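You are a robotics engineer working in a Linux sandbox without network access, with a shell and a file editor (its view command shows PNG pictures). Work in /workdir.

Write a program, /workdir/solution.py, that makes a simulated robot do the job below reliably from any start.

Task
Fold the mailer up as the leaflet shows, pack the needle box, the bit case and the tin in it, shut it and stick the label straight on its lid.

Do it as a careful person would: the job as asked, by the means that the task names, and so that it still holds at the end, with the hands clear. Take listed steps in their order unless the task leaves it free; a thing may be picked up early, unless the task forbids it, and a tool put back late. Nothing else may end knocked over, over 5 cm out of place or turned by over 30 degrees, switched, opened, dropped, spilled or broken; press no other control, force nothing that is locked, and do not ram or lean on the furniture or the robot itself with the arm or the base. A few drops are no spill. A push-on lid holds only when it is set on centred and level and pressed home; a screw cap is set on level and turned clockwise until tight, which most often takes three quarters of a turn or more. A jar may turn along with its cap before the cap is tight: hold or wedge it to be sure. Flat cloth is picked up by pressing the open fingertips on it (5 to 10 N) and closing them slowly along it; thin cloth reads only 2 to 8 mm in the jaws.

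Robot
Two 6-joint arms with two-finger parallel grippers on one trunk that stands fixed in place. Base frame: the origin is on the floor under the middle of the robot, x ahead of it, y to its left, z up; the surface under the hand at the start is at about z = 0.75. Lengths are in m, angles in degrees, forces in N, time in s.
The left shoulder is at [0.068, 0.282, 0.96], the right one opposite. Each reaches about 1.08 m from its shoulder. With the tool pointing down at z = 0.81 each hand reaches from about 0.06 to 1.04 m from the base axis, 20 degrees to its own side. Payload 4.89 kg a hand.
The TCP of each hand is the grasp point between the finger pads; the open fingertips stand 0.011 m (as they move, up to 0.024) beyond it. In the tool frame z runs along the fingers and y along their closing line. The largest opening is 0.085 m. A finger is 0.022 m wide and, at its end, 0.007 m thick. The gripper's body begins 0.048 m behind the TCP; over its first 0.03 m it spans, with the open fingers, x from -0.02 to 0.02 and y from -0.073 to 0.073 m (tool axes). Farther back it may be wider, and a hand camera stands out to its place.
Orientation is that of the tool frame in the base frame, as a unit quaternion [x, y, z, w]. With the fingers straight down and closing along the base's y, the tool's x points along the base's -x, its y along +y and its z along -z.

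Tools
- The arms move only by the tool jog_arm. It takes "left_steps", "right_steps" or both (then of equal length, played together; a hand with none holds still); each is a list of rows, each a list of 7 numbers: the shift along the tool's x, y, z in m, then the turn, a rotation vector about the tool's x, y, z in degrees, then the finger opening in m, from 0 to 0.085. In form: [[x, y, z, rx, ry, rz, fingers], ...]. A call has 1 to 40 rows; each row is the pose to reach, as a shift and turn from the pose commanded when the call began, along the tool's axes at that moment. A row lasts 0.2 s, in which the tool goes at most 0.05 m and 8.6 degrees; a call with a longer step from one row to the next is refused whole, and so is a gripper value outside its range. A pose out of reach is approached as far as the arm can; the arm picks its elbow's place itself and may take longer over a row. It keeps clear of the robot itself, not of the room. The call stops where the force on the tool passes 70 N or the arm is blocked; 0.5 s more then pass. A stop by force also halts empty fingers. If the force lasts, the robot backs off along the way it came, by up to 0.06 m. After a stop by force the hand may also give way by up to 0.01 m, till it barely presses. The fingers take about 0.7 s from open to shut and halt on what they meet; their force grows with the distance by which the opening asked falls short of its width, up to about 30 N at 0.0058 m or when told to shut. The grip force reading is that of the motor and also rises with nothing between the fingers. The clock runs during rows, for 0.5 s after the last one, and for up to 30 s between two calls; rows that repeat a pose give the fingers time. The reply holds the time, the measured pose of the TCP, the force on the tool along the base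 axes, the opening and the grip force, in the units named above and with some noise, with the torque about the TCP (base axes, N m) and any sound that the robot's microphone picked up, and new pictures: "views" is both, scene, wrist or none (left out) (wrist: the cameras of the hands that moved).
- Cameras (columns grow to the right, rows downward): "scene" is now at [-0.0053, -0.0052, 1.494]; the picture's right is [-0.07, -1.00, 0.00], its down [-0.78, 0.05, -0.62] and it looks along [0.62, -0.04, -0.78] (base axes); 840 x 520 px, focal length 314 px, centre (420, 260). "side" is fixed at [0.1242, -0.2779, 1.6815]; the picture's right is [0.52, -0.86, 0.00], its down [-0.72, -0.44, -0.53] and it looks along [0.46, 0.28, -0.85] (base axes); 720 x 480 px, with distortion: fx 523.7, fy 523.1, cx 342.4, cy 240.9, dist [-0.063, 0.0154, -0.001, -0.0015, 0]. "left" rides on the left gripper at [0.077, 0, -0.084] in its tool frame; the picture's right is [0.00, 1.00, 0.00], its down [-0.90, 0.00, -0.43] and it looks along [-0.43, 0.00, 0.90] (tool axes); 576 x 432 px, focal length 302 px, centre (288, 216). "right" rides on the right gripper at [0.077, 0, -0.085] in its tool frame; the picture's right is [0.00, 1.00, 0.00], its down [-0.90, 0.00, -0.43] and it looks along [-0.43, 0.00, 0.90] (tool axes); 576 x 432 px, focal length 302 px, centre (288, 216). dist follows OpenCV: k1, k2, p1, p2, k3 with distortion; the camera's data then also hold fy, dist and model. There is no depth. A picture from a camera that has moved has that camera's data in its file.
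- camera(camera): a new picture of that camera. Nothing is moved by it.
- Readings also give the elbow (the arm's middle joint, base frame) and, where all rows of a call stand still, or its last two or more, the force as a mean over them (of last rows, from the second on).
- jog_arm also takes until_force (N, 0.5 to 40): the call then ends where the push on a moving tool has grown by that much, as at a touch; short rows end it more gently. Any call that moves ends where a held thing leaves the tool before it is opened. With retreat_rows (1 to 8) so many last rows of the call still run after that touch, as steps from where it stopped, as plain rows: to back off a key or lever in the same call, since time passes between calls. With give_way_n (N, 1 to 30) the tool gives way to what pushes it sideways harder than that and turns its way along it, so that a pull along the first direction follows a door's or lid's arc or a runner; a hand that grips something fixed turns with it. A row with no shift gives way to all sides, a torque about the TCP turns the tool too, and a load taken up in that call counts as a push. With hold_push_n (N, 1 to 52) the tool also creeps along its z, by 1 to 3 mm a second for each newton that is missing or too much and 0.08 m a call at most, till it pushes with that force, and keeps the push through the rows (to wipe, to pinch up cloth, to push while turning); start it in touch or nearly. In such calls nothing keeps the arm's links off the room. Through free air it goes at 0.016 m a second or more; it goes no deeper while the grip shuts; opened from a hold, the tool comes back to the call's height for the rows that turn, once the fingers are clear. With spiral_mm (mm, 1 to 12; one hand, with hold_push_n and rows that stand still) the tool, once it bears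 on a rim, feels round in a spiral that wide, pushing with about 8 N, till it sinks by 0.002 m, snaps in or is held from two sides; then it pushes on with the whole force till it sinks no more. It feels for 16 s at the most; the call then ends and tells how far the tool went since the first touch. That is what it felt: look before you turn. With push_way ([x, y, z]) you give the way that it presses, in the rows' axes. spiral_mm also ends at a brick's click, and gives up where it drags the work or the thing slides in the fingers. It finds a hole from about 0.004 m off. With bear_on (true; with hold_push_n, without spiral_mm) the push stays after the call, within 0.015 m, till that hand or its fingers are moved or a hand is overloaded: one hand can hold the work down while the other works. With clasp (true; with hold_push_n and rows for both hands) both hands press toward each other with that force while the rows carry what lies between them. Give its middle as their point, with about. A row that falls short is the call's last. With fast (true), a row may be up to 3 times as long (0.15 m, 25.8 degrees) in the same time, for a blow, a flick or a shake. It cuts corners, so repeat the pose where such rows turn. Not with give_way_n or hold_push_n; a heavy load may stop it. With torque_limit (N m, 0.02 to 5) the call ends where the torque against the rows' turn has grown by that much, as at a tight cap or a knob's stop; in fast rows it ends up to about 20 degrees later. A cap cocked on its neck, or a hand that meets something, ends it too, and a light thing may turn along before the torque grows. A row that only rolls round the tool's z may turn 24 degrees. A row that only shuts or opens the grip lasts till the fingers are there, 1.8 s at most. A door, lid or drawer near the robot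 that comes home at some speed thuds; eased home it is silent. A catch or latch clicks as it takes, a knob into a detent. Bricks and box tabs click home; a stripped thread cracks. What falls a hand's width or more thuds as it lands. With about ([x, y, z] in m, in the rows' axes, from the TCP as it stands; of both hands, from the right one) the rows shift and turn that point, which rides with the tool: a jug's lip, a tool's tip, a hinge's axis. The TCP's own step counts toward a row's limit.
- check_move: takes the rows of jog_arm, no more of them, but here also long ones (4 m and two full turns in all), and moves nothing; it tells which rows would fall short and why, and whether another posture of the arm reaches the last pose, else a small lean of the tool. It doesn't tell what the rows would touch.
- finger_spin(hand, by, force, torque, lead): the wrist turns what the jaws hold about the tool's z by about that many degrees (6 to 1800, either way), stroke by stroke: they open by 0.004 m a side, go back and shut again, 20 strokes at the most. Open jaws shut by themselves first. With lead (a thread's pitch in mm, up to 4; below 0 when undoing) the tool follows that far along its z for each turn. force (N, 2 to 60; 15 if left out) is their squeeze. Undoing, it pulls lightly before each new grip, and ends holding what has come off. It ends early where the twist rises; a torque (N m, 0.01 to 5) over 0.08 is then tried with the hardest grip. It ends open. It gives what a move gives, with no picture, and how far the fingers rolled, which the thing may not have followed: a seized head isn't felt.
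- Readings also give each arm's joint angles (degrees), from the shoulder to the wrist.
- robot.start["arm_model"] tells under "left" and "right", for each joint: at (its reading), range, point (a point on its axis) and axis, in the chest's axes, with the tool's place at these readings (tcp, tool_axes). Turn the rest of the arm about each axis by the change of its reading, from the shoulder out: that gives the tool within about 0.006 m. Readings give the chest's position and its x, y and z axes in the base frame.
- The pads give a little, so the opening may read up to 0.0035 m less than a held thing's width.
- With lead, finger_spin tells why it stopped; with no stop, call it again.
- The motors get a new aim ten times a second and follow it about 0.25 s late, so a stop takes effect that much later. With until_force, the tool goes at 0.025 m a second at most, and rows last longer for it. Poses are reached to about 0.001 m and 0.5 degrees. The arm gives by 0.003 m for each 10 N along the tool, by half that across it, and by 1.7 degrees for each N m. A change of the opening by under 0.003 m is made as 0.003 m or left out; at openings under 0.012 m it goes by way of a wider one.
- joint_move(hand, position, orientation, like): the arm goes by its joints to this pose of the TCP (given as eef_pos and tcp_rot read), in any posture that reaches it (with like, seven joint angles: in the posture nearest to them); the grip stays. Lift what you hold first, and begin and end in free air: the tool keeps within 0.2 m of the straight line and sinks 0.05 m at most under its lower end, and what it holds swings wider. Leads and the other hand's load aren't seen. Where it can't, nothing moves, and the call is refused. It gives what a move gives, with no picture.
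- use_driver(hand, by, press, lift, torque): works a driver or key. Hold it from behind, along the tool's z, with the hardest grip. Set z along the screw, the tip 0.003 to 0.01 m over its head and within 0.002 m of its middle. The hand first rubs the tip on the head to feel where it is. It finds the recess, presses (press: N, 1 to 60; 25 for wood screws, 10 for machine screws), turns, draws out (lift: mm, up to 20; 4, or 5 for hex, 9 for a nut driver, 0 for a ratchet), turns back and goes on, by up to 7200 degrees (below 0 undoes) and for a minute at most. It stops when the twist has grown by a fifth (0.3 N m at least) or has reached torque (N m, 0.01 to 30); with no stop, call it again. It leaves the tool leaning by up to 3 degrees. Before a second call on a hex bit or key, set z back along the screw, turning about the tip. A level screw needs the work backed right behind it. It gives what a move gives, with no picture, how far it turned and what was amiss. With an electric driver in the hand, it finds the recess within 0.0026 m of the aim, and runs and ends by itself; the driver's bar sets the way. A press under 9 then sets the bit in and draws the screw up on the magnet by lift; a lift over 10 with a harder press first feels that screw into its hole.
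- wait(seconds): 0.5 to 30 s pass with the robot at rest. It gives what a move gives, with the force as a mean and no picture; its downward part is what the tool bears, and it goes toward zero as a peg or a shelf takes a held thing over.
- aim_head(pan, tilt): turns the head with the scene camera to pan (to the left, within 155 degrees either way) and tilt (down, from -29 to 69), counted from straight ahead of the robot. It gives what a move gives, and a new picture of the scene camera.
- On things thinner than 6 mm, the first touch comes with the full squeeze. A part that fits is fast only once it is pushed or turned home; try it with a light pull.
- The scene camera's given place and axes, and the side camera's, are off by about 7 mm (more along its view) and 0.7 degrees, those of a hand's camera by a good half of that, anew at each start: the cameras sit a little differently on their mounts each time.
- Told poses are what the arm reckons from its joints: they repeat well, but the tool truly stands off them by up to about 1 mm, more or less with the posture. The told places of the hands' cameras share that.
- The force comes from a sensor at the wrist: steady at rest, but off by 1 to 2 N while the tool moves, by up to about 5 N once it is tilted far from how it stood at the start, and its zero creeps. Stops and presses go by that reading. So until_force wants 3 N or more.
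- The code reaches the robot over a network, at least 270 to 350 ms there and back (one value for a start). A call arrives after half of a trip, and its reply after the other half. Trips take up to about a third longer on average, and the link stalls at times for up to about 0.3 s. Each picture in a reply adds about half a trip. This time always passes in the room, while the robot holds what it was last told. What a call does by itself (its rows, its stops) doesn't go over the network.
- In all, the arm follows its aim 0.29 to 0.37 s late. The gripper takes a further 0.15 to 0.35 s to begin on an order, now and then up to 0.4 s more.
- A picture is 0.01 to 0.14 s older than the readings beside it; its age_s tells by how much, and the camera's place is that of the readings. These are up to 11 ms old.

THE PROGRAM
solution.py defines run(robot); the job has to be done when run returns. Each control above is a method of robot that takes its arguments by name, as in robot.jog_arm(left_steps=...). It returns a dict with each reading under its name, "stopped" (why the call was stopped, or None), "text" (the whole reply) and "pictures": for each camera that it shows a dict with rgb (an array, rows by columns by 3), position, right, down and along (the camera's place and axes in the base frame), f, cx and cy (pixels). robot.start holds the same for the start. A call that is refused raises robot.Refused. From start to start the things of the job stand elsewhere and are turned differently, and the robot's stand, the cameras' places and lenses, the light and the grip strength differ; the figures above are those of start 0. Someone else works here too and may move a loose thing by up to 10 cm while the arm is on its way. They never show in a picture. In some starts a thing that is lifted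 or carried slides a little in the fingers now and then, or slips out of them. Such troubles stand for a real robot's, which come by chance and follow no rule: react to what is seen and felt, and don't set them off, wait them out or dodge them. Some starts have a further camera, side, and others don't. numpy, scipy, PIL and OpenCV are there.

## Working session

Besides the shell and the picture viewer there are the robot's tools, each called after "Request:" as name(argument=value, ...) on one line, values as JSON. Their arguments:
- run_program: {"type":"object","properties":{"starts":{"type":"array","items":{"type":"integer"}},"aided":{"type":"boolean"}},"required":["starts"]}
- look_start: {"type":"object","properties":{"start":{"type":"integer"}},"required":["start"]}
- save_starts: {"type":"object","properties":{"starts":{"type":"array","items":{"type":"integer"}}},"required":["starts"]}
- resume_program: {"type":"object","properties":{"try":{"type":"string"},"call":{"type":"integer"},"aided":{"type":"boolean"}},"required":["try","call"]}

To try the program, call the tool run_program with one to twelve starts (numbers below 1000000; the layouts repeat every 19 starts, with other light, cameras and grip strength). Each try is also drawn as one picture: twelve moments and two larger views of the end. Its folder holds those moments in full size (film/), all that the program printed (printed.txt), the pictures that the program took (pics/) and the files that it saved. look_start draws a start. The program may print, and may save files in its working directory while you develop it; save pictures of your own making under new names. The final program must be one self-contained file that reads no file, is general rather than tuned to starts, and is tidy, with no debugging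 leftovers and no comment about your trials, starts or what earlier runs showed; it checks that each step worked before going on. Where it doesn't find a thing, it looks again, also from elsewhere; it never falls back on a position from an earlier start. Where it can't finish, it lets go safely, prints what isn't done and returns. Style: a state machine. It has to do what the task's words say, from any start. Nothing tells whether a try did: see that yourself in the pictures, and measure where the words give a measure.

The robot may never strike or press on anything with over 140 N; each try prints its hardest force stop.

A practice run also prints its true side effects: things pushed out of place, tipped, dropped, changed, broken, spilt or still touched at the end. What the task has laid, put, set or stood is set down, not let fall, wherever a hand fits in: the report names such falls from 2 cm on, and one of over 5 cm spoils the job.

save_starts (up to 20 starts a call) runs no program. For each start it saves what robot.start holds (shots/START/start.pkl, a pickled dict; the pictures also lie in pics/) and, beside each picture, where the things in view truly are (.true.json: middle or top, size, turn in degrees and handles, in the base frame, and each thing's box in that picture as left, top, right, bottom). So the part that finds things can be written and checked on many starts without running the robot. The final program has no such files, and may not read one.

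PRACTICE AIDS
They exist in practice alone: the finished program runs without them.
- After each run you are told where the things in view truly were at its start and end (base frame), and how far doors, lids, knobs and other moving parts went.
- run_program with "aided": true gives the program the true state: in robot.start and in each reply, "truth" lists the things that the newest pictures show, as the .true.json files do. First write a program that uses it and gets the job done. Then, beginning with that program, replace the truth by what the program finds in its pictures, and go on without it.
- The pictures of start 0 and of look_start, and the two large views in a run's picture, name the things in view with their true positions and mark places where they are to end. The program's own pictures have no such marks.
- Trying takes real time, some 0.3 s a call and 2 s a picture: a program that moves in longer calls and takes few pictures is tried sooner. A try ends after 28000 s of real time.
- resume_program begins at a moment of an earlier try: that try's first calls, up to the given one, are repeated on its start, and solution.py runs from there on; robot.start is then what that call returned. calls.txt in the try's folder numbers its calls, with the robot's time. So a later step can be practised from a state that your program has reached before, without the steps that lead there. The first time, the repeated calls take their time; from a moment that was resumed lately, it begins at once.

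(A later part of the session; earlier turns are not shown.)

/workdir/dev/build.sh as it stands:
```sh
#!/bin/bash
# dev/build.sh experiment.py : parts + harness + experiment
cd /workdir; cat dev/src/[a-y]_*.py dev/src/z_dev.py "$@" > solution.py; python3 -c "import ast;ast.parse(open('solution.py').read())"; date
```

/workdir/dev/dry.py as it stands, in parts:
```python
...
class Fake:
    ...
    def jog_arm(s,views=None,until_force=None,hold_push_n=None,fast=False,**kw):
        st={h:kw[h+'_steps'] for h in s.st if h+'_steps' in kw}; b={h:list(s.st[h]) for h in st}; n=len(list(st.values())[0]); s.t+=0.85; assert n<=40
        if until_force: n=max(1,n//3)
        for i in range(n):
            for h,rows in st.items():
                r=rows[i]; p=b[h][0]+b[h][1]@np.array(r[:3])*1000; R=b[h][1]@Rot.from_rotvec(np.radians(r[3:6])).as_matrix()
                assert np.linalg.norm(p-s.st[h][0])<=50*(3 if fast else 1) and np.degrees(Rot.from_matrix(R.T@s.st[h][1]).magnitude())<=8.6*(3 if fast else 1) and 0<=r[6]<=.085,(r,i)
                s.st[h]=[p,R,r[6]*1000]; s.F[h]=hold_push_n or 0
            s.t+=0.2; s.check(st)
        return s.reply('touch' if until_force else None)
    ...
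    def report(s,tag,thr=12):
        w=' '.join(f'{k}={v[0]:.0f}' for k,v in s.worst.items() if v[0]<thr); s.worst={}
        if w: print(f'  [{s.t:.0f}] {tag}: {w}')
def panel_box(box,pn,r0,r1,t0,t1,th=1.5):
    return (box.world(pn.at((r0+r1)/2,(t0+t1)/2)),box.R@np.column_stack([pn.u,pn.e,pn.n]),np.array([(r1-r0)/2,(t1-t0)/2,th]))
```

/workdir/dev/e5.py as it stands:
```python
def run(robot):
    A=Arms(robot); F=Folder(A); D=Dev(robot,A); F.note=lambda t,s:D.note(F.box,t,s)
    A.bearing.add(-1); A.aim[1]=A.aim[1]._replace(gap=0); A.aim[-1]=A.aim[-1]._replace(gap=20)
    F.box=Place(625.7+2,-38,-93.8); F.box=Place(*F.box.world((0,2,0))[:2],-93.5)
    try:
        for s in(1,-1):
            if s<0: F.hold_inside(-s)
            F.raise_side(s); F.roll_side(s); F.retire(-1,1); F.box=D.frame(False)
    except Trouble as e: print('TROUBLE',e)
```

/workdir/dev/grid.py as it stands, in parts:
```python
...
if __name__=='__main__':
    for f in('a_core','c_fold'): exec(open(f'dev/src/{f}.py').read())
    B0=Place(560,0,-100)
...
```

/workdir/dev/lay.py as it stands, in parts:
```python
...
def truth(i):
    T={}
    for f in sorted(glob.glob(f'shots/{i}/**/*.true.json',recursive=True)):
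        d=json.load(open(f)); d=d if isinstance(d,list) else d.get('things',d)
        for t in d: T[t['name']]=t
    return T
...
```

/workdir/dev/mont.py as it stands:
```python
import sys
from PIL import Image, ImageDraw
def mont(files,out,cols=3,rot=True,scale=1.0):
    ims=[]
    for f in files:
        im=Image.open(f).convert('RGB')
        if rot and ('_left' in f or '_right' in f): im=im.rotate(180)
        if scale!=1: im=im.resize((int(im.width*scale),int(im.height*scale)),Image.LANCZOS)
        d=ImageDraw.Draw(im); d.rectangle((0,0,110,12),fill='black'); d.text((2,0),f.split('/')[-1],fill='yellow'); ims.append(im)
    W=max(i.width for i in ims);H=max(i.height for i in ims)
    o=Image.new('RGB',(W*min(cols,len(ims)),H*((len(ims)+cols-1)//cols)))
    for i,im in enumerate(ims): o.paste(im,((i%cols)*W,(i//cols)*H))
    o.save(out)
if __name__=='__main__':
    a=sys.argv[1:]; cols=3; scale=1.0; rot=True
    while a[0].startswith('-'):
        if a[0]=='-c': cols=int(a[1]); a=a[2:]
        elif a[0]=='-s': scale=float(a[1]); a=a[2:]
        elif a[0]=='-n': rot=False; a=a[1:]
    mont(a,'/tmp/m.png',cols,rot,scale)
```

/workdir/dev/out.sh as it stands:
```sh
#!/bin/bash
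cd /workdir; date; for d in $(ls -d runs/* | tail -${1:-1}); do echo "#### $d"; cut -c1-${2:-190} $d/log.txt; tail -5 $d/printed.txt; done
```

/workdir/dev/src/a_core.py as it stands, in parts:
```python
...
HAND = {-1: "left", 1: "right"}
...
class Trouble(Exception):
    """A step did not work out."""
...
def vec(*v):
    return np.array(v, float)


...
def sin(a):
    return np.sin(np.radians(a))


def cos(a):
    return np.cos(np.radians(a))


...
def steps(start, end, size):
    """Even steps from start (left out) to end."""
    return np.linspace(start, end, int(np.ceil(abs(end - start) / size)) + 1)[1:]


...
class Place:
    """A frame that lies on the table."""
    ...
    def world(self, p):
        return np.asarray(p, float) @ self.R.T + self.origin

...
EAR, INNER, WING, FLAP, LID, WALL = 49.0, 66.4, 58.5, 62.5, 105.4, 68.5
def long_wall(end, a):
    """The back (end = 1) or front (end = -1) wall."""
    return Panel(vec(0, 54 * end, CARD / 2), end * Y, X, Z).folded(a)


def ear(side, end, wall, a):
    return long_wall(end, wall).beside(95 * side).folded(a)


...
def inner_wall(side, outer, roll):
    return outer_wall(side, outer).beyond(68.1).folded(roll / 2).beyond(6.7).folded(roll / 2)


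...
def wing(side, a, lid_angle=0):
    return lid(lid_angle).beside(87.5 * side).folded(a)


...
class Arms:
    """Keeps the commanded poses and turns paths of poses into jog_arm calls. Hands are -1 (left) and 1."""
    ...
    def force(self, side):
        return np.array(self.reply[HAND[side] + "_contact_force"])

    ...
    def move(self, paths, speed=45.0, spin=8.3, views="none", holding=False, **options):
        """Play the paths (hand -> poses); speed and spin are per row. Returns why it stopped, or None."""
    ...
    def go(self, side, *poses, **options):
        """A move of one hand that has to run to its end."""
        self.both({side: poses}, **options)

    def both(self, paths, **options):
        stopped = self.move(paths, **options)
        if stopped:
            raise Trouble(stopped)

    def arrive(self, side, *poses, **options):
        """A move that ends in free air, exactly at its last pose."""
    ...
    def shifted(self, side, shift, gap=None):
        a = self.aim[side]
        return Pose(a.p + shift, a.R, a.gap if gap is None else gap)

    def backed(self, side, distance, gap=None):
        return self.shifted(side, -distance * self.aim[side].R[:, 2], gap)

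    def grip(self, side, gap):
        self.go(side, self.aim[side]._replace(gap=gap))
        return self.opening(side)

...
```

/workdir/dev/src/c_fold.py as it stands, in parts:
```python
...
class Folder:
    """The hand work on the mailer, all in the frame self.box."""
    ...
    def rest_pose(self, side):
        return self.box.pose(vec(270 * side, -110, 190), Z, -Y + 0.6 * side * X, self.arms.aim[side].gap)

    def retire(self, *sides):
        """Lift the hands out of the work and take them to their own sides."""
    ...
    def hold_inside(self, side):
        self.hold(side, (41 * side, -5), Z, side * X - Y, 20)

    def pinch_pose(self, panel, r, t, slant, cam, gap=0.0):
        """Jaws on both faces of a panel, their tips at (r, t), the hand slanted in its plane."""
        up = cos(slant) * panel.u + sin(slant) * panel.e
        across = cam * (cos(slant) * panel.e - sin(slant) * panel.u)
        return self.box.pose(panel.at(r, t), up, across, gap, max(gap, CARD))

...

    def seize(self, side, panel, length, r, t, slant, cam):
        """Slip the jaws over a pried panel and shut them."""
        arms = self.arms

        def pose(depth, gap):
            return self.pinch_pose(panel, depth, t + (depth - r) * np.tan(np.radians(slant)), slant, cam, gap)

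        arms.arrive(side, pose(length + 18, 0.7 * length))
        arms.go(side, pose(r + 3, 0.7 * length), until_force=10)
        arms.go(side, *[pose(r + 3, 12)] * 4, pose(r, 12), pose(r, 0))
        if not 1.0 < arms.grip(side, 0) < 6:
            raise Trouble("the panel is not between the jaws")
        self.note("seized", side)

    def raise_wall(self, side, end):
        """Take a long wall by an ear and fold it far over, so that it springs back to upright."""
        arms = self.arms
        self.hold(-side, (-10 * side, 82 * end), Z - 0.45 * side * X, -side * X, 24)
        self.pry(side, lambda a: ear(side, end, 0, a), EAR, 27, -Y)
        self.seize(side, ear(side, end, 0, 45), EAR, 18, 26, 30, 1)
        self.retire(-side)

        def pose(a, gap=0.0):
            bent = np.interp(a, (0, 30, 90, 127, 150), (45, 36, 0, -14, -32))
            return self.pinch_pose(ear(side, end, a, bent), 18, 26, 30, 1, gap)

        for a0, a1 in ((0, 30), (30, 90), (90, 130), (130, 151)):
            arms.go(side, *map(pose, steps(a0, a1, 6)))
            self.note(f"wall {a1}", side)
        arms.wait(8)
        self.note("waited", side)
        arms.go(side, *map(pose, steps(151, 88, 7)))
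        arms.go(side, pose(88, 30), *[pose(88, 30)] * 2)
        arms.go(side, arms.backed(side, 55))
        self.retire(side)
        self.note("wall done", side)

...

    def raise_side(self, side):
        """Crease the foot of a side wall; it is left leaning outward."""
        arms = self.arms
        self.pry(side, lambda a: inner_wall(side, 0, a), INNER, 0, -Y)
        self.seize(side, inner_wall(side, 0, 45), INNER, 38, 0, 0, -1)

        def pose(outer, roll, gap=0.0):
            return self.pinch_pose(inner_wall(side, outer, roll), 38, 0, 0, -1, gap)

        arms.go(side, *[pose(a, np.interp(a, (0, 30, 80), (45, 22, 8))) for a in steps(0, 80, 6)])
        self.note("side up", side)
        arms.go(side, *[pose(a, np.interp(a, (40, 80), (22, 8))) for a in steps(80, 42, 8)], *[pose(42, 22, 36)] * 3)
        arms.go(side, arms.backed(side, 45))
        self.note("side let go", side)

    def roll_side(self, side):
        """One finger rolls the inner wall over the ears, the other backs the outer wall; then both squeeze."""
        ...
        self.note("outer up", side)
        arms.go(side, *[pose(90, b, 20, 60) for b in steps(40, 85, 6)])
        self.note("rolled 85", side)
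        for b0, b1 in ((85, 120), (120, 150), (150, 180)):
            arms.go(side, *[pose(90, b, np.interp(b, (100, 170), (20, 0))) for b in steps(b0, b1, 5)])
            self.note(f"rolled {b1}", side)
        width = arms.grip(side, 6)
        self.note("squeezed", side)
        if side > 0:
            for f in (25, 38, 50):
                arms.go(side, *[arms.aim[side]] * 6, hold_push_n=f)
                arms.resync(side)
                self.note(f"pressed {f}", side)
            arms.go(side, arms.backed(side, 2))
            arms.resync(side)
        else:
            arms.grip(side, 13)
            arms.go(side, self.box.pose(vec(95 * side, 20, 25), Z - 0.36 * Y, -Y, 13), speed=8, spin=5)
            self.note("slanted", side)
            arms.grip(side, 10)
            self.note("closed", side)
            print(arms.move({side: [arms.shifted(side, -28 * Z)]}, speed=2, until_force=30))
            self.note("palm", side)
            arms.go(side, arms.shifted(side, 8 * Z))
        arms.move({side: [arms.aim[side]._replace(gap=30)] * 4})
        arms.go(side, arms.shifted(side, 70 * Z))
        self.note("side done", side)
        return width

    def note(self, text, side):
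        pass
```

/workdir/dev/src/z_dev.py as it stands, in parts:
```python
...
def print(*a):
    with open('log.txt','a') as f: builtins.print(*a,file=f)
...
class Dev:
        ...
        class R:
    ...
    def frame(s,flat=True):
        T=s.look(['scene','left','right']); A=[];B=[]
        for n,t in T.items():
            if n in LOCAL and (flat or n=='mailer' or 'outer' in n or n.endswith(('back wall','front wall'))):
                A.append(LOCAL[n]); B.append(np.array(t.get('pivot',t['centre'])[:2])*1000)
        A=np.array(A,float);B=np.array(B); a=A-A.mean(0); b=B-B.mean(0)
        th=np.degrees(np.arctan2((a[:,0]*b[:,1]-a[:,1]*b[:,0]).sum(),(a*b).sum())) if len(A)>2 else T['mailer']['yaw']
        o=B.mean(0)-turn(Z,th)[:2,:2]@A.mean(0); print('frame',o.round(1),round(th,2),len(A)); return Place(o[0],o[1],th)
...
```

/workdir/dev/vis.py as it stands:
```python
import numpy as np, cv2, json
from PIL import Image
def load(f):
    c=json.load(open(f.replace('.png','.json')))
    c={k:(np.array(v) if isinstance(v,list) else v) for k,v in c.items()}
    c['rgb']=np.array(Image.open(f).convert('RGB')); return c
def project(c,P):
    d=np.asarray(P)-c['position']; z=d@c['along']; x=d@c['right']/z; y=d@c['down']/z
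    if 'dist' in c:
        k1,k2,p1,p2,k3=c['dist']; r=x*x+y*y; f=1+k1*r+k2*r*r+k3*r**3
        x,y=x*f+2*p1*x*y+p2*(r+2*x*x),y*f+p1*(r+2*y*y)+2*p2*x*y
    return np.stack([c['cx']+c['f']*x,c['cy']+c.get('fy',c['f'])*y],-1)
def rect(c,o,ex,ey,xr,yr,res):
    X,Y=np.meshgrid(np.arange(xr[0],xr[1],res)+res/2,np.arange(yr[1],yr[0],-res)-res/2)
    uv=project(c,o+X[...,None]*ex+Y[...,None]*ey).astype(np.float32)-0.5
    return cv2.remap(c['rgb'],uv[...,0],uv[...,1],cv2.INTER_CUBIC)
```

Request:
resume_program(try="014_start15", call=228, aided=true)

```text
start 15: the program ran to its end; ended at 391 s after 8 calls; force stops 0; side effects: sk box right side is still touched; sk box right inner is still touched; picture: runs/017_start15/film.png
truly, at the start (base frame, m): mailer middle [0.632, -0.062, 0.752], turned -87.0 degrees; needle box middle [0.61, 0.32, 0.759], turned -118.0 degrees; mailer inside top [0.636, -0.061, 0.753], turned -87.0 degrees; bit case middle [0.772, 0.245, 0.758], turned 95.0 degrees; tin middle [0.741, 0.143, 0.758], turned 146.0 degrees; label middle [0.805, -0.351, 0.826], turned -92.0 degrees; mailer right inner wall middle [0.645, -0.268, 0.752], turned to -0.0 degrees (shut 90.0, open 0.0); mailer right wall top middle [0.643, -0.231, 0.752], turned to -0.0 degrees (shut 90.0, open 0.0); mailer right outer wall middle [0.641, -0.194, 0.752], turned to 0.0 degrees (shut 90.0, open 0.0); mailer right front ear middle [0.553, -0.185, 0.752], turned to 0.0 degrees (shut 90.0, open 0.0); mailer right back ear middle [0.726, -0.175, 0.752], turned to -0.0 degrees (shut 90.0, open 0.0); mailer left inner wall middle [0.62, 0.145, 0.752], turned to -0.0 degrees (shut 90.0, open 0.0); mailer front wall middle [0.545, -0.067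, 0.752], turned to -0.0 degrees (shut 90.0, open 0.0); mailer left wall top middle [0.622, 0.108, 0.752], turned to -0.0 degrees (shut 90.0, open 0.0); mailer right lid wing middle [0.813, -0.163, 0.751], turned to 0.0 degrees (shut 90.0, open 0.0); mailer back wall middle [0.72, -0.056, 0.752], turned to 0.0 degrees (shut 90.0, open 0.0)
truly, at the end (base frame, m): mailer middle [0.631, -0.038, 0.752], turned -94.0 degrees; mailer inside top [0.635, -0.038, 0.753], turned -94.0 degrees; label middle [0.805, -0.351, 0.826], turned -92.0 degrees; mailer right inner wall middle [0.625, -0.13, 0.79], turned to 121.2 degrees (shut 90.0, open 0.0); mailer right outer wall middle [0.625, -0.136, 0.786], turned to 90.4 degrees (shut 90.0, open 0.0); mailer right wall top middle [0.625, -0.133, 0.821], turned to 58.3 degrees (shut 90.0, open 0.0); mailer right back ear middle [0.661, -0.135, 0.788], turned to 89.9 degrees (shut 90.0, open 0.0); mailer right front ear middle [0.589, -0.13, 0.788], turned to 90.0 degrees (shut 90.0, open 0.0); mailer front wall middle [0.571, -0.034, 0.785], turned to 79.7 degrees (shut 90.0, open 0.0); mailer back wall middle [0.691, -0.042, 0.785], turned to 80.1 degrees (shut 90.0, open 0.0); mailer lid middle [0.706, -0.043, 0.87], turned to -0.4 degrees (shut 90.0, open 0.0); mailer left front ear middle [0.601, 0.058, 0.788], turned to 93.2 degrees (shut 90.0, open 0.0); mailer right lid wing middle [0.698, -0.155, 0.87], turned to 1.0 degrees (shut 90.0, open 0.0); mailer left back ear middle [0.673, 0.054, 0.788], turned to 91.2 degrees (shut 90.0, open 0.0); mailer left lid wing middle [0.713, 0.069, 0.87], turned to 0.1 degrees (shut 90.0, open 0.0); mailer left outer wall middle [0.639, 0.094, 0.752], turned to 0.4 degrees (shut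 90.0, open 0.0)
truly, parts that move: mailer right inner wall turns from 90 (shut) to 0 (open) degrees: -0 at the start, -0 to 122.1 on the way, 121.2 at the end; mailer right wall top turns from 90 (shut) to 0 (open) degrees: -0 at the start, -0 to 58.3 on the way, 58.3 at the end; mailer right outer wall turns from 90 (shut) to 0 (open) degrees: 0 at the start, 0 to 90.4 on the way, 90.4 at the end; mailer right front ear turns from 90 (shut) to 0 (open) degrees: 0 at the start, 0 to 90 on the way, 90 at the end; mailer right back ear turns from 90 (shut) to 0 (open) degrees: -0 at the start, -0 to 89.9 on the way, 89.9 at the end; mailer left inner wall turns from 90 (shut) to 0 (open) degrees: -0 at the start, -0 to -0 on the way, -0 at the end; mailer front wall turns from 90 (shut) to 0 (open) degrees: -0 at the start, -0 to 79.7 on the way, 79.7 at the end; mailer left wall top turns from 90 (shut) to 0 (open) degrees: -0 at the start, -0 to 0.3 on the way, 0.3 at the end
```

```bash
cd /workdir && dev/out.sh 1 420; ls runs/017_start15/pics | tail
```

```text
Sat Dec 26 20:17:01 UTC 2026
#### runs/017_start15
{'name': 'mailer', 'centre': [0.631, -0.038, 0.751], 'size': [0.196, 0.108, 0.003], 'yaw': -94.0, 'tilt': 0, 'foot_top_z': [0.75, 0.753]}
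{'name': 'mailer right inner wall', 'centre': [0.625, -0.13, 0.79], 'handles': [[0.625, -0.13, 0.764]], 'moves': 'turns', 'axis': [-1.0, 0.06, 0.0], 'pivot': [0.625, -0.13, 0.823], 'now': 121.8, 'shut_open': [90.0, 0.0]}
{'name': 'mailer right outer wall', 'centre': [0.625, -0.136, 0.786], 'moves': 'turns', 'axis': [-1.0, 0.06, 0.0], 'pivot': [0.625, -0.136, 0.751], 'now': 90.4, 'shut_open': [90.0, 0.0]}
{'name': 'mailer right wall top', 'centre': [0.625, -0.133, 0.821], 'moves': 'turns', 'axis': [-1.0, 0.06, 0.0], 'pivot': [0.625, -0.136, 0.819], 'now': 57.6, 'shut_open': [90.0, 0.0]}
{'name': 'mailer right front ear', 'centre': [0.588, -0.13, 0.788], 'handles': [[0.607, -0.132, 0.788]], 'moves': 'turns', 'axis': [-0.19, 0.01, 0.98], 'pivot': [0.564, -0.129, 0.786], 'now': 90.0, 'shut_open': [90.0, 0.0]}
{'name': 'mailer right lid wing', 'centre': [0.699, -0.155, 0.87], 'handles': [[0.698, -0.181, 0.88]], 'moves': 'turns', 'axis': [-0.18, 0.01, -0.98], 'pivot': [0.7, -0.13, 0.868], 'now': 1.0, 'shut_open': [90.0, 0.0]}
270_left.json
270_left.png
271_right.json
271_right.png
276_left.json
276_left.png
```

```bash
cd /workdir && python3 dev/mont.py -c 3 runs/017_start15/pics/27[016]_*.png
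```

```text
(no output)
```

View /tmp/m.png

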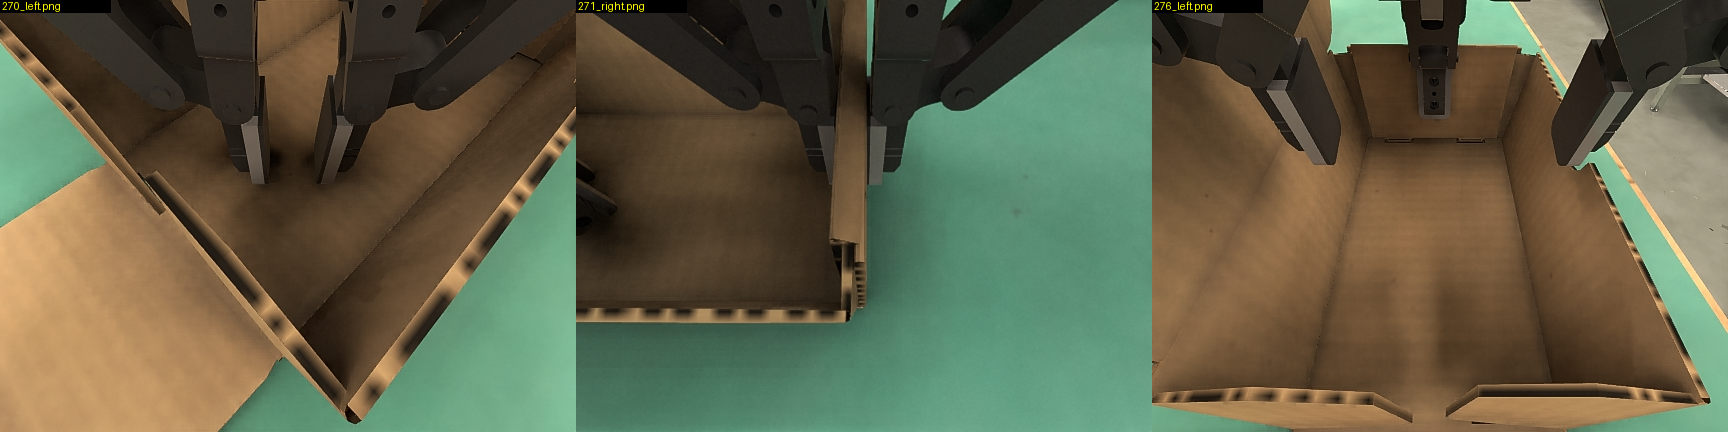

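```bash
cd /workdir && python3 - <<'E'
from PIL import Image
a=Image.open('runs/017_start15/pics/276_left.png').rotate(180).crop((170,30,400,160)).resize((1150,650),Image.LANCZOS)
from PIL import ImageEnhance
ImageEnhance.Brightness(a).enhance(1.7).save('/tmp/m.png')
E
```

```text
(no output)
```

View /tmp/m.png

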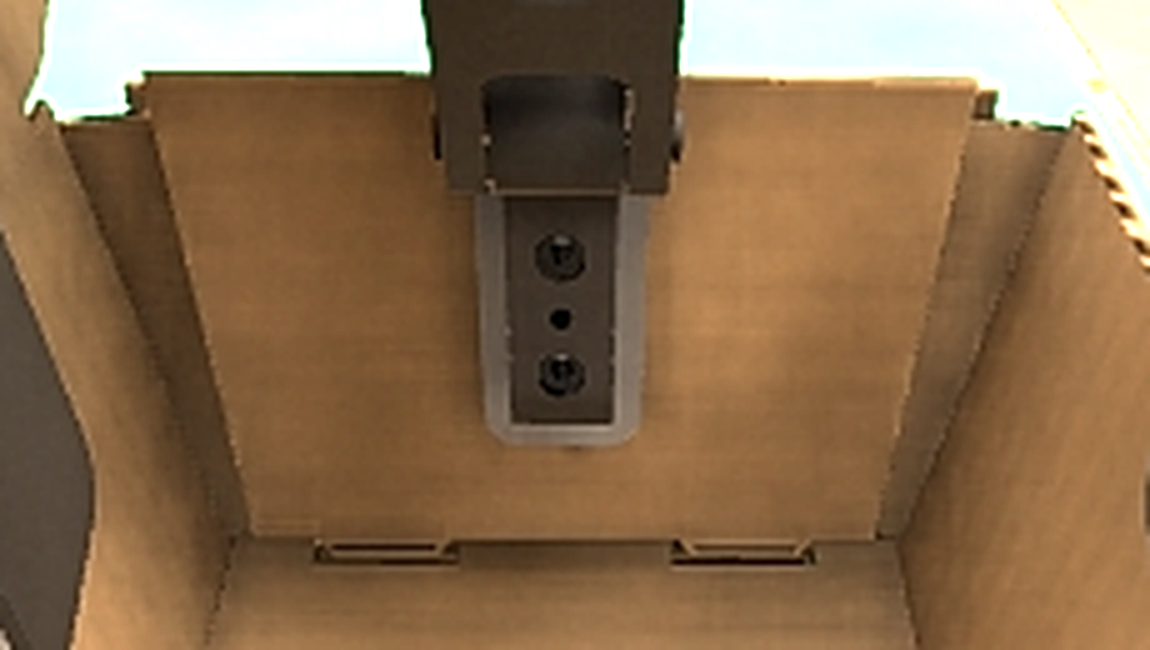

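```bash
cd /workdir && python3 - <<'E'
s=open('dev/src/c_fold.py').read()
a=s.index('    def seize('); b=s.index('    def raise_wall(')
s=s[:a]+'''    def seize(self, side, pose, wide, overlap):
        """Slip the jaws over a free panel and shut them; pose(gap) is where they are to hold it."""
        arms = self.arms

        def short(distance, gap):
            there = pose(gap)
            return there._replace(p=there.p - distance * there.R[:, 2])

        arms.arrive(side, short(overlap + 16, wide))
        arms.go(side, short(3, wide), until_force=10)
        arms.go(side, *[short(3, 12)] * 4, pose(12), pose(0))
        if not 1.0 < arms.grip(side, 0) < 6:
            raise Trouble("the panel is not between the jaws")
        self.note("seized", side)

'''+s[b:]
s=s.replace('''        self.seize(side, ear(side, end, 0, 45), EAR, 18, 26, 30, 1)
        self.retire(-side)

        def pose(a, gap=0.0):
            bent = np.interp(a, (0, 30, 90, 127, 150), (45, 36, 0, -14, -32))
            return self.pinch_pose(ear(side, end, a, bent), 18, 26, 30, 1, gap)

''','''
        def pose(a, gap=0.0):
            bent = np.interp(a, (0, 30, 90, 127, 150), (48, 36, 0, -14, -32))
            return self.pinch_pose(ear(side, end, a, bent), 18, 26, 30, 1, gap)

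        self.seize(side, lambda gap: pose(0, gap), 36, 40)
        self.retire(-side)
''')
s=s.replace('''        self.seize(side, inner_wall(side, 0, 45), INNER, 38, 0, 0, -1)

        def pose(outer, roll, gap=0.0):
            return self.pinch_pose(inner_wall(side, outer, roll), 38, 0, 0, -1, gap)

        arms.go(side, *[pose(a, np.interp(a, (0, 30, 80), (45, 22, 8))) for a in steps(0, 80, 6)])''','''
        def pose(outer, roll, gap=0.0):
            return self.pinch_pose(inner_wall(side, outer, roll), 38, 0, 0, -1, gap)

        self.seize(side, lambda gap: pose(0, 48, gap), 46, 31)
        arms.go(side, *[pose(a, np.interp(a, (0, 30, 80), (48, 22, 8))) for a in steps(0, 80, 6)])''')
s=s.replace('''    def raise_side(self, side):''','''    def square_wall(self, side, end):
        """Draw a long wall upright by its folded ear, till the ear stands on the base."""
        arms = self.arms

        def pose(a, gap=0.0):
            return self.pinch_pose(ear(side, end, a, 90), 28, 46, 78 - 16 * end, -end, gap)

        self.seize(side, lambda gap: pose(80, gap), 26, 24)
        arms.move({side: [pose(a) for a in steps(80, 93, 1.3)]}, until_force=5)
        self.note("drawn", side)
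        arms.grip(side, 22)
        arms.go(side, arms.backed(side, 42))
        self.note("squared", side)

    def raise_side(self, side):''')
a=s.index('        if side > 0:\n            for f in'); b=s.index("        arms.move({side: [arms.aim[side]._replace(gap=30)] * 4})")
s=s[:a]+'''        for i in range(3):
            arms.go(side, arms.shifted(side, -4 * Z), speed=2)
            self.note("slid", side)
        arms.grip(side, 0)
        self.note("hard", side)
'''+s[b:]
open('dev/src/c_fold.py','w').write(s)
s=open('dev/e5.py').read()
s=s.replace("            F.raise_side(s);","            if s>0: F.square_wall(s,-1); F.square_wall(s,1)\n            F.raise_side(s);").replace("; F.retire(-1,1); F.box=D.frame(False)","; break")
open('dev/e5.py','w').write(s)
E
cat > dev/d1.py <<'E'
import sys; sys.path.insert(0,'dev')
from dry import *
for f in('a_core','c_fold'): exec(open(f'dev/src/{f}.py').read())
for x,y,yaw in((480,120,-90),(650,120,-90),(628,-38,-94)):
    print('##',x,y); r=Fake(); A=Arms(r); F=Folder(A); F.box=B=Place(x,y,yaw); F.note=lambda t,s:r.report(t,6)
    O=r.obst; O['leaflet']=(B.world((0,420,130)),B.R,vec(300,50,130))
    A.both({s:[F.rest_pose(s)] for s in HAND})
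    O['.front']=panel_box(B,long_wall(-1,88),0,68,-95,95)
    O['.back']=panel_box(B,long_wall(1,88),0,235,-90,90)
    for s in HAND:
        O[f'.wing{s}']=panel_box(B,wing(s,0),0,58,45,78); O[f'.wingb{s}']=panel_box(B,wing(s,0),0,35,18,87)
    F.hold_inside(-1); r.report('hold',6)
    F.square_wall(1,-1); F.square_wall(1,1); F.raise_side(1); F.roll_side(1)
E
python3 dev/d1.py
```

```text
## 480 120Traceback (most recent call last):
  File "/workdir/dev/d1.py", line 13, in <module>
    F.square_wall(1,-1); F.square_wall(1,1); F.raise_side(1); F.roll_side(1)
    ~~~~~~~~~~~~~^^^^^^
  File "<string>", line 124, in square_wall
  File "<string>", line 71, in seize
  File "<string>", line 237, in go
  File "<string>", line 242, in both
Trouble: touch
```

```bash
cd /workdir && sed -i "s/if until_force: n=max(1,n\/\/3)/until_force=until_force if until_force and until_force<4 else None\n        if until_force: n=max(1,n\/\/3)/" dev/dry.py && python3 dev/d1.py
```

```text
## 480 120
## 650 120
## 628 -38
```

```bash
cd /workdir && dev/build.sh dev/e5.py
```

```text
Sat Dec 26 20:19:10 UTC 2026
```

Request:
resume_program(try="011_start15", call=199, aided=true)

```text
start 15: the program ran to its end; ended at 424 s after 60 calls; force stops 0; side effects: sk box is still touched; picture: runs/018_start15/film.png
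truly, at the start (base frame, m): mailer middle [0.632, -0.062, 0.752], turned -87.0 degrees; needle box middle [0.61, 0.32, 0.759], turned -118.0 degrees; mailer inside top [0.636, -0.061, 0.753], turned -87.0 degrees; bit case middle [0.772, 0.245, 0.758], turned 95.0 degrees; tin middle [0.741, 0.143, 0.758], turned 146.0 degrees; label middle [0.805, -0.351, 0.826], turned -92.0 degrees; mailer right inner wall middle [0.645, -0.268, 0.752], turned to -0.0 degrees (shut 90.0, open 0.0); mailer right wall top middle [0.643, -0.231, 0.752], turned to -0.0 degrees (shut 90.0, open 0.0); mailer right outer wall middle [0.641, -0.194, 0.752], turned to 0.0 degrees (shut 90.0, open 0.0); mailer right front ear middle [0.553, -0.185, 0.752], turned to 0.0 degrees (shut 90.0, open 0.0); mailer right back ear middle [0.726, -0.175, 0.752], turned to -0.0 degrees (shut 90.0, open 0.0); mailer left inner wall middle [0.62, 0.145, 0.752], turned to -0.0 degrees (shut 90.0, open 0.0); mailer front wall middle [0.545, -0.067, 0.752], turned to -0.0 degrees (shut 90.0, open 0.0); mailer left wall top middle [0.622, 0.108, 0.752], turned to -0.0 degrees (shut 90.0, open 0.0); mailer right lid wing middle [0.813, -0.163, 0.751], turned to 0.0 degrees (shut 90.0, open 0.0); mailer back wall middle [0.72, -0.056, 0.752], turned to 0.0 degrees (shut 90.0, open 0.0)
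truly, at the end (base frame, m): mailer middle [0.631, -0.038, 0.751], turned -94.0 degrees; mailer inside top [0.635, -0.039, 0.753], turned -94.0 degrees; label middle [0.805, -0.351, 0.826], turned -92.0 degrees; mailer right inner wall middle [0.624, -0.148, 0.823], turned to 75.1 degrees (shut 90.0, open 0.0); mailer left front ear middle [0.606, 0.057, 0.785], turned to 93.2 degrees (shut 90.0, open 0.0); mailer right lid wing middle [0.684, -0.154, 0.872], turned to 1.0 degrees (shut 90.0, open 0.0); mailer front wall middle [0.576, -0.035, 0.785], turned to 88.0 degrees (shut 90.0, open 0.0); mailer left back ear middle [0.669, 0.054, 0.785], turned to 91.2 degrees (shut 90.0, open 0.0); mailer right wall top middle [0.622, -0.179, 0.808], turned to 33.4 degrees (shut 90.0, open 0.0); mailer back wall middle [0.687, -0.042, 0.786], turned to 87.2 degrees (shut 90.0, open 0.0); mailer right front ear middle [0.594, -0.132, 0.785], turned to 89.0 degrees (shut 90.0, open 0.0); mailer right outer wall middle [0.624, -0.158, 0.778], turned to 51.6 degrees (shut 90.0, open 0.0); mailer left outer wall middle [0.64, 0.094, 0.752], turned to 0.4 degrees (shut 90.0, open 0.0); mailer lid middle [0.691, -0.042, 0.872], turned to -0.4 degrees (shut 90.0, open 0.0); mailer left wall top middle [0.642, 0.131, 0.752], turned to 0.3 degrees (shut 90.0, open 0.0); mailer left lid wing middle [0.698, 0.07, 0.871], turned to 0.1 degrees (shut 90.0, open 0.0)
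truly, parts that move: mailer right inner wall turns from 90 (shut) to 0 (open) degrees: -0 at the start, -0 to 136.6 on the way, 75.1 at the end; mailer right wall top turns from 90 (shut) to 0 (open) degrees: -0 at the start, -3 to 61.2 on the way, 33.4 at the end; mailer right outer wall turns from 90 (shut) to 0 (open) degrees: 0 at the start, -0.1 to 90.4 on the way, 51.6 at the end; mailer right front ear turns from 90 (shut) to 0 (open) degrees: 0 at the start, 0 to 92.7 on the way, 89 at the end; mailer right back ear turns from 90 (shut) to 0 (open) degrees: -0 at the start, -0 to 92.3 on the way, 88.8 at the end; mailer left inner wall turns from 90 (shut) to 0 (open) degrees: -0 at the start, -0 to -0 on the way, -0 at the end; mailer front wall turns from 90 (shut) to 0 (open) degrees: -0 at the start, -0 to 90.5 on the way, 88 at the end; mailer left wall top turns from 90 (shut) to 0 (open) degrees: -0 at the start, -0 to 0.4 on the way, 0.3 at the end
```

```bash
cd /workdir && dev/out.sh 1
```

```text
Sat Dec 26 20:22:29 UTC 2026
#### runs/018_start15
[336] seized r[95,-34,52] F[-2,0,2] g3 RFE=90 LFE=93 LBE=91 FW=78 BW=80 RBE=92
[339] drawn r[95,-23,46] F[-5,-1,1] g3 FW=90
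[343] squared r[95,-24,87] F[0,0,0] g22 FW=88
[354] seized r[95,35,52] F[1,-1,2] g3 RBE=90
[357] drawn r[95,25,47] F[0,0,3] g3 BW=92
[360] squared r[95,3,82] F[1,0,2] g22 BW=87
[373] pried r[170,1,61] F[0,0,7] g0 RIW=96 RWT=4
[375] let go r[237,0,50] F[0,0,-1] g0 RIW=50 RWT=-0
[384] seized r[199,0,32] F[3,1,1] g3 RIW=48
[388] side up r[113,1,114] F[2,-2,4] g3 RIW=12 RWT=-3 ROW=80
[393] side let go r[189,1,127] F[0,-1,0] g36 RIW=30 RWT=-1
[399] outer up r[99,1,101] F[1,0,1] g56 RIW=64 RWT=5 ROW=73
[402] rolled 85 r[81,1,69] F[0,0,1] g60 RIW=85 RWT=9 ROW=82
[404] rolled 120 r[78,1,48] F[0,-1,2] g47 RIW=108 ROW=89
[407] rolled 150 r[84,1,34] F[0,2,2] g31 RIW=137
[410] rolled 180 r[94,1,28] F[-3,1,8] g13 RIW=126 RWT=49
[411] squeezed r[95,1,27] F[1,2,6] g10 RIW=122 RWT=58
[413] slid r[95,1,26] F[2,-2,13] g9 RIW=119 RWT=60
[415] slid r[95,1,23] F[2,0,14] g9
[417] slid r[95,2,19] F[2,0,14] g9
[419] hard r[95,2,18] F[2,0,11] g9
[424] side done r[95,1,83] F[0,0,0] g30 RIW=75 RWT=33 ROW=52
```

```bash
cd /workdir && grep -n -E " (409|410|411)\.[0-9] s" runs/018_start15/calls.txt; cat > dev/e6.py <<'E'
def run(robot):
    A=Arms(robot); F=Folder(A); D=Dev(robot,A); F.note=lambda t,s:D.note(F.box,t,s)
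    A.bearing.add(-1); A.aim[1]=A.aim[1]._replace(gap=13); A.aim[-1]=A.aim[-1]._replace(gap=20)
    F.box=B=Place(625.7+2,-38,-93.8); F.box=B=Place(*F.box.world((0,2,0))[:2],-93.5); side=1; arms=A
    try:
        arms.go(side, B.pose(vec(94 * side, 22, 30), Z - 0.58 * Y, -Y, 13), speed=8, spin=5)
        F.note("slanted", side)
        for i in range(8):
            st=arms.move({side: [arms.shifted(side, -4 * Z)]}, speed=2, until_force=25)
            F.note(f"palm {st}", side)
            if A.force(1)[2]>30: break
        for g,dx in((10,1),(0,0)):
            arms.go(side, *[arms.shifted(side, B.R@X*dx*side,g)]*5); F.note(f'gap {g}',1)
        arms.go(side, arms.shifted(side, 12 * Z)); F.note('up',1)
        arms.grip(side,30); F.note('open',1)
        arms.go(side, arms.shifted(side, 80 * Z)); F.note('out',1)
    except Trouble as e: print('TROUBLE',e)
E
dev/build.sh dev/e6.py
```

```text
245:245 409.6 s jog_arm
246:246 409.9 s camera
247:247 411.4 s jog_arm
248:248 411.7 s camera
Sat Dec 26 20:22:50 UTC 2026
```

Request:
resume_program(try="018_start15", call=245, aided=true)

```text
start 15: the program ran to its end; ended at 435 s after 24 calls; force stops 0; side effects: sk box is still touched; picture: runs/019_start15/film.png
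truly, at the start (base frame, m): mailer middle [0.632, -0.062, 0.752], turned -87.0 degrees; needle box middle [0.61, 0.32, 0.759], turned -118.0 degrees; mailer inside top [0.636, -0.061, 0.753], turned -87.0 degrees; bit case middle [0.772, 0.245, 0.758], turned 95.0 degrees; tin middle [0.741, 0.143, 0.758], turned 146.0 degrees; label middle [0.805, -0.351, 0.826], turned -92.0 degrees; mailer right inner wall middle [0.645, -0.268, 0.752], turned to -0.0 degrees (shut 90.0, open 0.0); mailer right wall top middle [0.643, -0.231, 0.752], turned to -0.0 degrees (shut 90.0, open 0.0); mailer right outer wall middle [0.641, -0.194, 0.752], turned to 0.0 degrees (shut 90.0, open 0.0); mailer right front ear middle [0.553, -0.185, 0.752], turned to 0.0 degrees (shut 90.0, open 0.0); mailer right back ear middle [0.726, -0.175, 0.752], turned to -0.0 degrees (shut 90.0, open 0.0); mailer left inner wall middle [0.62, 0.145, 0.752], turned to -0.0 degrees (shut 90.0, open 0.0); mailer front wall middle [0.545, -0.067, 0.752], turned to -0.0 degrees (shut 90.0, open 0.0); mailer left wall top middle [0.622, 0.108, 0.752], turned to -0.0 degrees (shut 90.0, open 0.0); mailer right lid wing middle [0.813, -0.163, 0.751], turned to 0.0 degrees (shut 90.0, open 0.0); mailer back wall middle [0.72, -0.056, 0.752], turned to 0.0 degrees (shut 90.0, open 0.0)
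truly, at the end (base frame, m): mailer middle [0.631, -0.039, 0.751], turned -94.0 degrees; mailer inside top [0.635, -0.039, 0.753], turned -94.0 degrees; label middle [0.805, -0.351, 0.826], turned -92.0 degrees; mailer right inner wall middle [0.624, -0.146, 0.82], turned to 75.1 degrees (shut 90.0, open 0.0); mailer right lid wing middle [0.684, -0.155, 0.872], turned to 1.0 degrees (shut 90.0, open 0.0); mailer left front ear middle [0.606, 0.057, 0.785], turned to 93.2 degrees (shut 90.0, open 0.0); mailer front wall middle [0.576, -0.035, 0.785], turned to 88.0 degrees (shut 90.0, open 0.0); mailer left back ear middle [0.669, 0.053, 0.785], turned to 91.2 degrees (shut 90.0, open 0.0); mailer right wall top middle [0.622, -0.179, 0.808], turned to 39.5 degrees (shut 90.0, open 0.0); mailer back wall middle [0.687, -0.042, 0.786], turned to 87.2 degrees (shut 90.0, open 0.0); mailer right front ear middle [0.594, -0.132, 0.785], turned to 88.9 degrees (shut 90.0, open 0.0); mailer right outer wall middle [0.624, -0.158, 0.778], turned to 51.7 degrees (shut 90.0, open 0.0); mailer left outer wall middle [0.64, 0.093, 0.752], turned to 0.4 degrees (shut 90.0, open 0.0); mailer lid middle [0.691, -0.043, 0.872], turned to -0.4 degrees (shut 90.0, open 0.0); mailer left wall top middle [0.642, 0.131, 0.752], turned to 0.3 degrees (shut 90.0, open 0.0); mailer left lid wing middle [0.698, 0.069, 0.871], turned to 0.1 degrees (shut 90.0, open 0.0)
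truly, parts that move: mailer right inner wall turns from 90 (shut) to 0 (open) degrees: -0 at the start, -0 to 136.6 on the way, 75.1 at the end; mailer right wall top turns from 90 (shut) to 0 (open) degrees: -0 at the start, -3 to 73.3 on the way, 39.5 at the end; mailer right outer wall turns from 90 (shut) to 0 (open) degrees: 0 at the start, -0.1 to 90.4 on the way, 51.7 at the end; mailer right front ear turns from 90 (shut) to 0 (open) degrees: 0 at the start, 0 to 92.7 on the way, 88.9 at the end; mailer right back ear turns from 90 (shut) to 0 (open) degrees: -0 at the start, -0 to 92.3 on the way, 88.6 at the end; mailer left inner wall turns from 90 (shut) to 0 (open) degrees: -0 at the start, -0 to -0 on the way, -0 at the end; mailer front wall turns from 90 (shut) to 0 (open) degrees: -0 at the start, -0 to 90.5 on the way, 88 at the end; mailer left wall top turns from 90 (shut) to 0 (open) degrees: -0 at the start, -0 to 0.4 on the way, 0.3 at the end
```

```bash
cd /workdir && dev/out.sh 1
```

```text
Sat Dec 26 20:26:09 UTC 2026
#### runs/019_start15
[412] slanted r[94,20,27] F[-4,-3,4] g14 RIW=125 ROW=90 RWT=49 RBE=90 RFE=90 LFE=93 FW=88 LBE=91 BW=87
[414] palm None r[95,21,23] F[-2,-1,5] g14 RWT=52
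[416] palm None r[95,22,20] F[-2,-1,4] g14 RIW=123 RWT=53
[418] palm None r[95,21,16] F[-3,-2,9] g14
[419] palm None r[95,21,15] F[-3,-2,15] g14 RIW=111 RWT=66
[421] palm None r[95,21,14] F[-2,-3,22] g13 RIW=108 RWT=70
[423] palm None r[95,21,14] F[-1,-3,32] g13
[425] gap 10 r[95,21,14] F[-4,-3,28] g12
[428] gap 0 r[96,21,14] F[-2,-2,36] g9 RWT=72
[430] up r[96,21,14] F[-4,1,7] g9
[433] open r[96,20,14] F[1,-1,5] g30
[434] out r[96,22,94] F[0,-1,2] g30 RIW=75 RWT=40 ROW=52
```

```bash
cd /workdir && ls runs/002_start4/pics | grep png | tr '\n' ' '; python3 - <<'E'
import sys,glob; sys.path.insert(0,'dev')
from vis import *; from lay import truth
T=truth(4); m=T['mailer']; a=np.radians(m['yaw']); ex=np.array([np.cos(a),np.sin(a),0]); ey=np.array([-ex[1],ex[0],0]); o=np.array([*m['centre'][:2],.753])
best=[]
for f in glob.glob('runs/002_start4/pics/*_[lr]*.png'):
    c=load(f)
    for sg in(-1,1):
        p=o+ex*sg*.091; uv=project(c,p); d=p-c['position']
        if 40<uv[0]<536 and 30<uv[1]<400 and d@c['along']>0: best.append((np.linalg.norm(d),f,sg,(d/np.linalg.norm(d)).round(2)))
best.sort(key=lambda b:b[0]); ims=[]
for b in best[:4]:
    print(b); c=load(b[1]); ims.append(rect(c,o,ex*b[2],ey,(.075,.11),(-.06,.06),.0002))
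Image.fromarray(np.hstack(ims)).save('/tmp/m.png')
E
```

```text
000_left.png 000_right.png 000_scene.png 000_side.png 002_right.png 003_right.png 005_right.png 006_right.png 007_right.png 009_right.png 010_right.png 011_right.png 013_right.png 014_right.png 016_right.png 017_right.png 020_right.png 021_right.png 022_right.png 025_right.png 027_scene.png (np.float64(0.20295784095871902), 'runs/002_start4/pics/014_right.png', 1, array([-0.02,  0.19, -0.98]))
(np.float64(0.2031402969323853), 'runs/002_start4/pics/013_right.png', -1, array([ 0.02, -0.2 , -0.98]))
(np.float64(0.4076894212208518), 'runs/002_start4/pics/000_left.png', -1, array([ 0.06, -0.5 , -0.87]))
(np.float64(0.41624282248732675), 'runs/002_start4/pics/011_right.png', -1, array([-0.18,  0.22, -0.96]))
```

View /tmp/m.png

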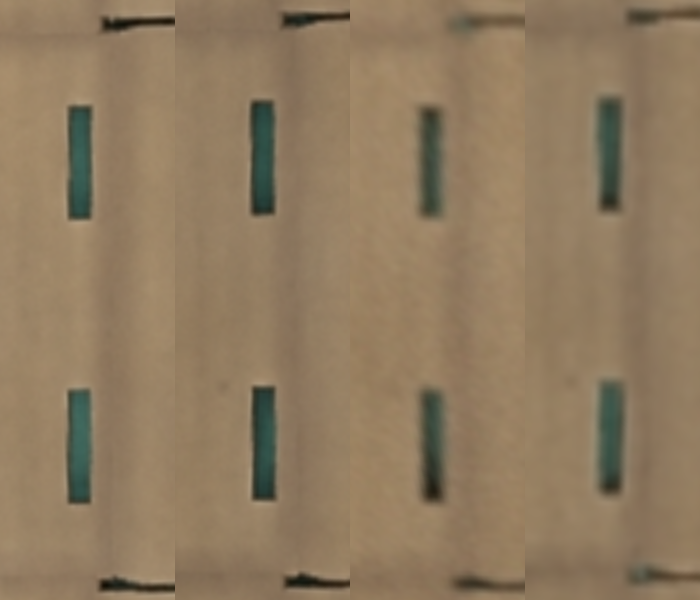

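```bash
cd /workdir && python3 - <<'E'
import sys; sys.path.insert(0,'dev')
from vis import *
exec(open('dev/src/a_core.py').read())
c=load('runs/017_start15/pics/276_left.png'); B=Place(631,-38.3,-93.8)
im=np.array(Image.fromarray(c['rgb']).rotate(180).crop((215,120,350,155)).resize((135*10,350),Image.BICUBIC)).astype(float)
im=np.clip(im*2.2,0,255).astype(np.uint8); ov=im.copy()
def dr(P,col):
    uv=project(c,B.world(np.array(P,float))/1000); uv=(np.array([576,432])-uv-[215,120])*10
    cv2.polylines(ov,[np.round(uv).astype(np.int32)],False,col,1)
for s in(-1,1):
    dr([(88.6,17*s,3),(93.2,17*s,3),(93.2,40*s,3),(88.6,40*s,3),(88.6,17*s,3)],(0,255,0))
    dr([(91,48*s,6.6),(91,38*s,6.6),(91,36*s,3.6),(91,21*s,3.6),(91,19*s,6.6),(91,0,6.6)],(255,0,0))
Image.fromarray(np.vstack([im,ov])).save('/tmp/m.png')
E
```

```text
(no output)
```

View /tmp/m.png

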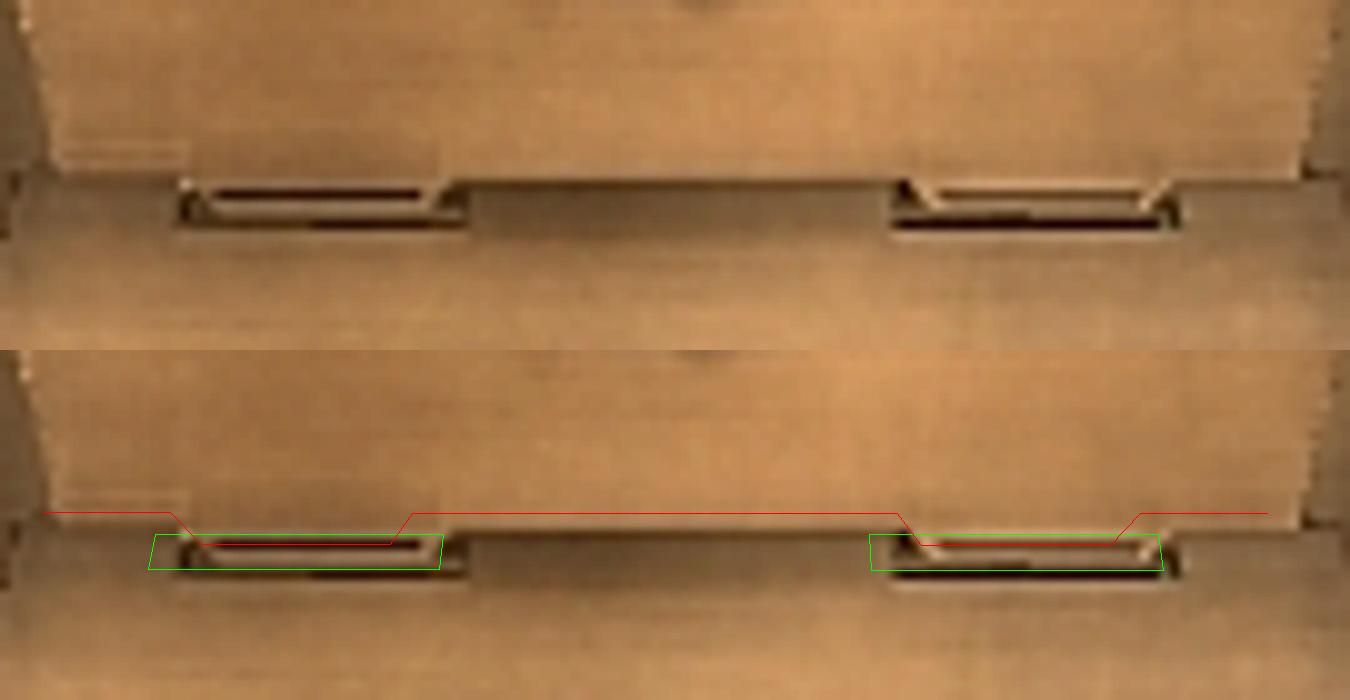

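```bash
cd /workdir && ls runs/015_start15/pics/*right.png; python3 - <<'E'
import sys,glob; sys.path.insert(0,'dev')
from vis import *; from lay import truth
T=truth(4); m=T['mailer']; a=np.radians(m['yaw']); ex=np.array([np.cos(a),np.sin(a),0]); ey=np.array([-ex[1],ex[0],0]); o=np.array([*m['centre'][:2],.753])
ims=[]
for f,sg in(('014',1),('013',-1)):
    c=load(f'runs/002_start4/pics/{f}_right.png'); ims.append(rect(c,o,ex*sg,ey,(.16,.25),(-.06,.06),.00025))
im=Image.open(sorted(glob.glob('runs/015_start15/pics/*right.png'))[-1]).rotate(180).convert('RGB').crop((140,0,500,240)).resize((720,480),Image.BICUBIC)
Image.fromarray(np.hstack(ims+[np.array(im)])).save('/tmp/m.png')
E
```

```text
runs/015_start15/pics/294_right.png
```

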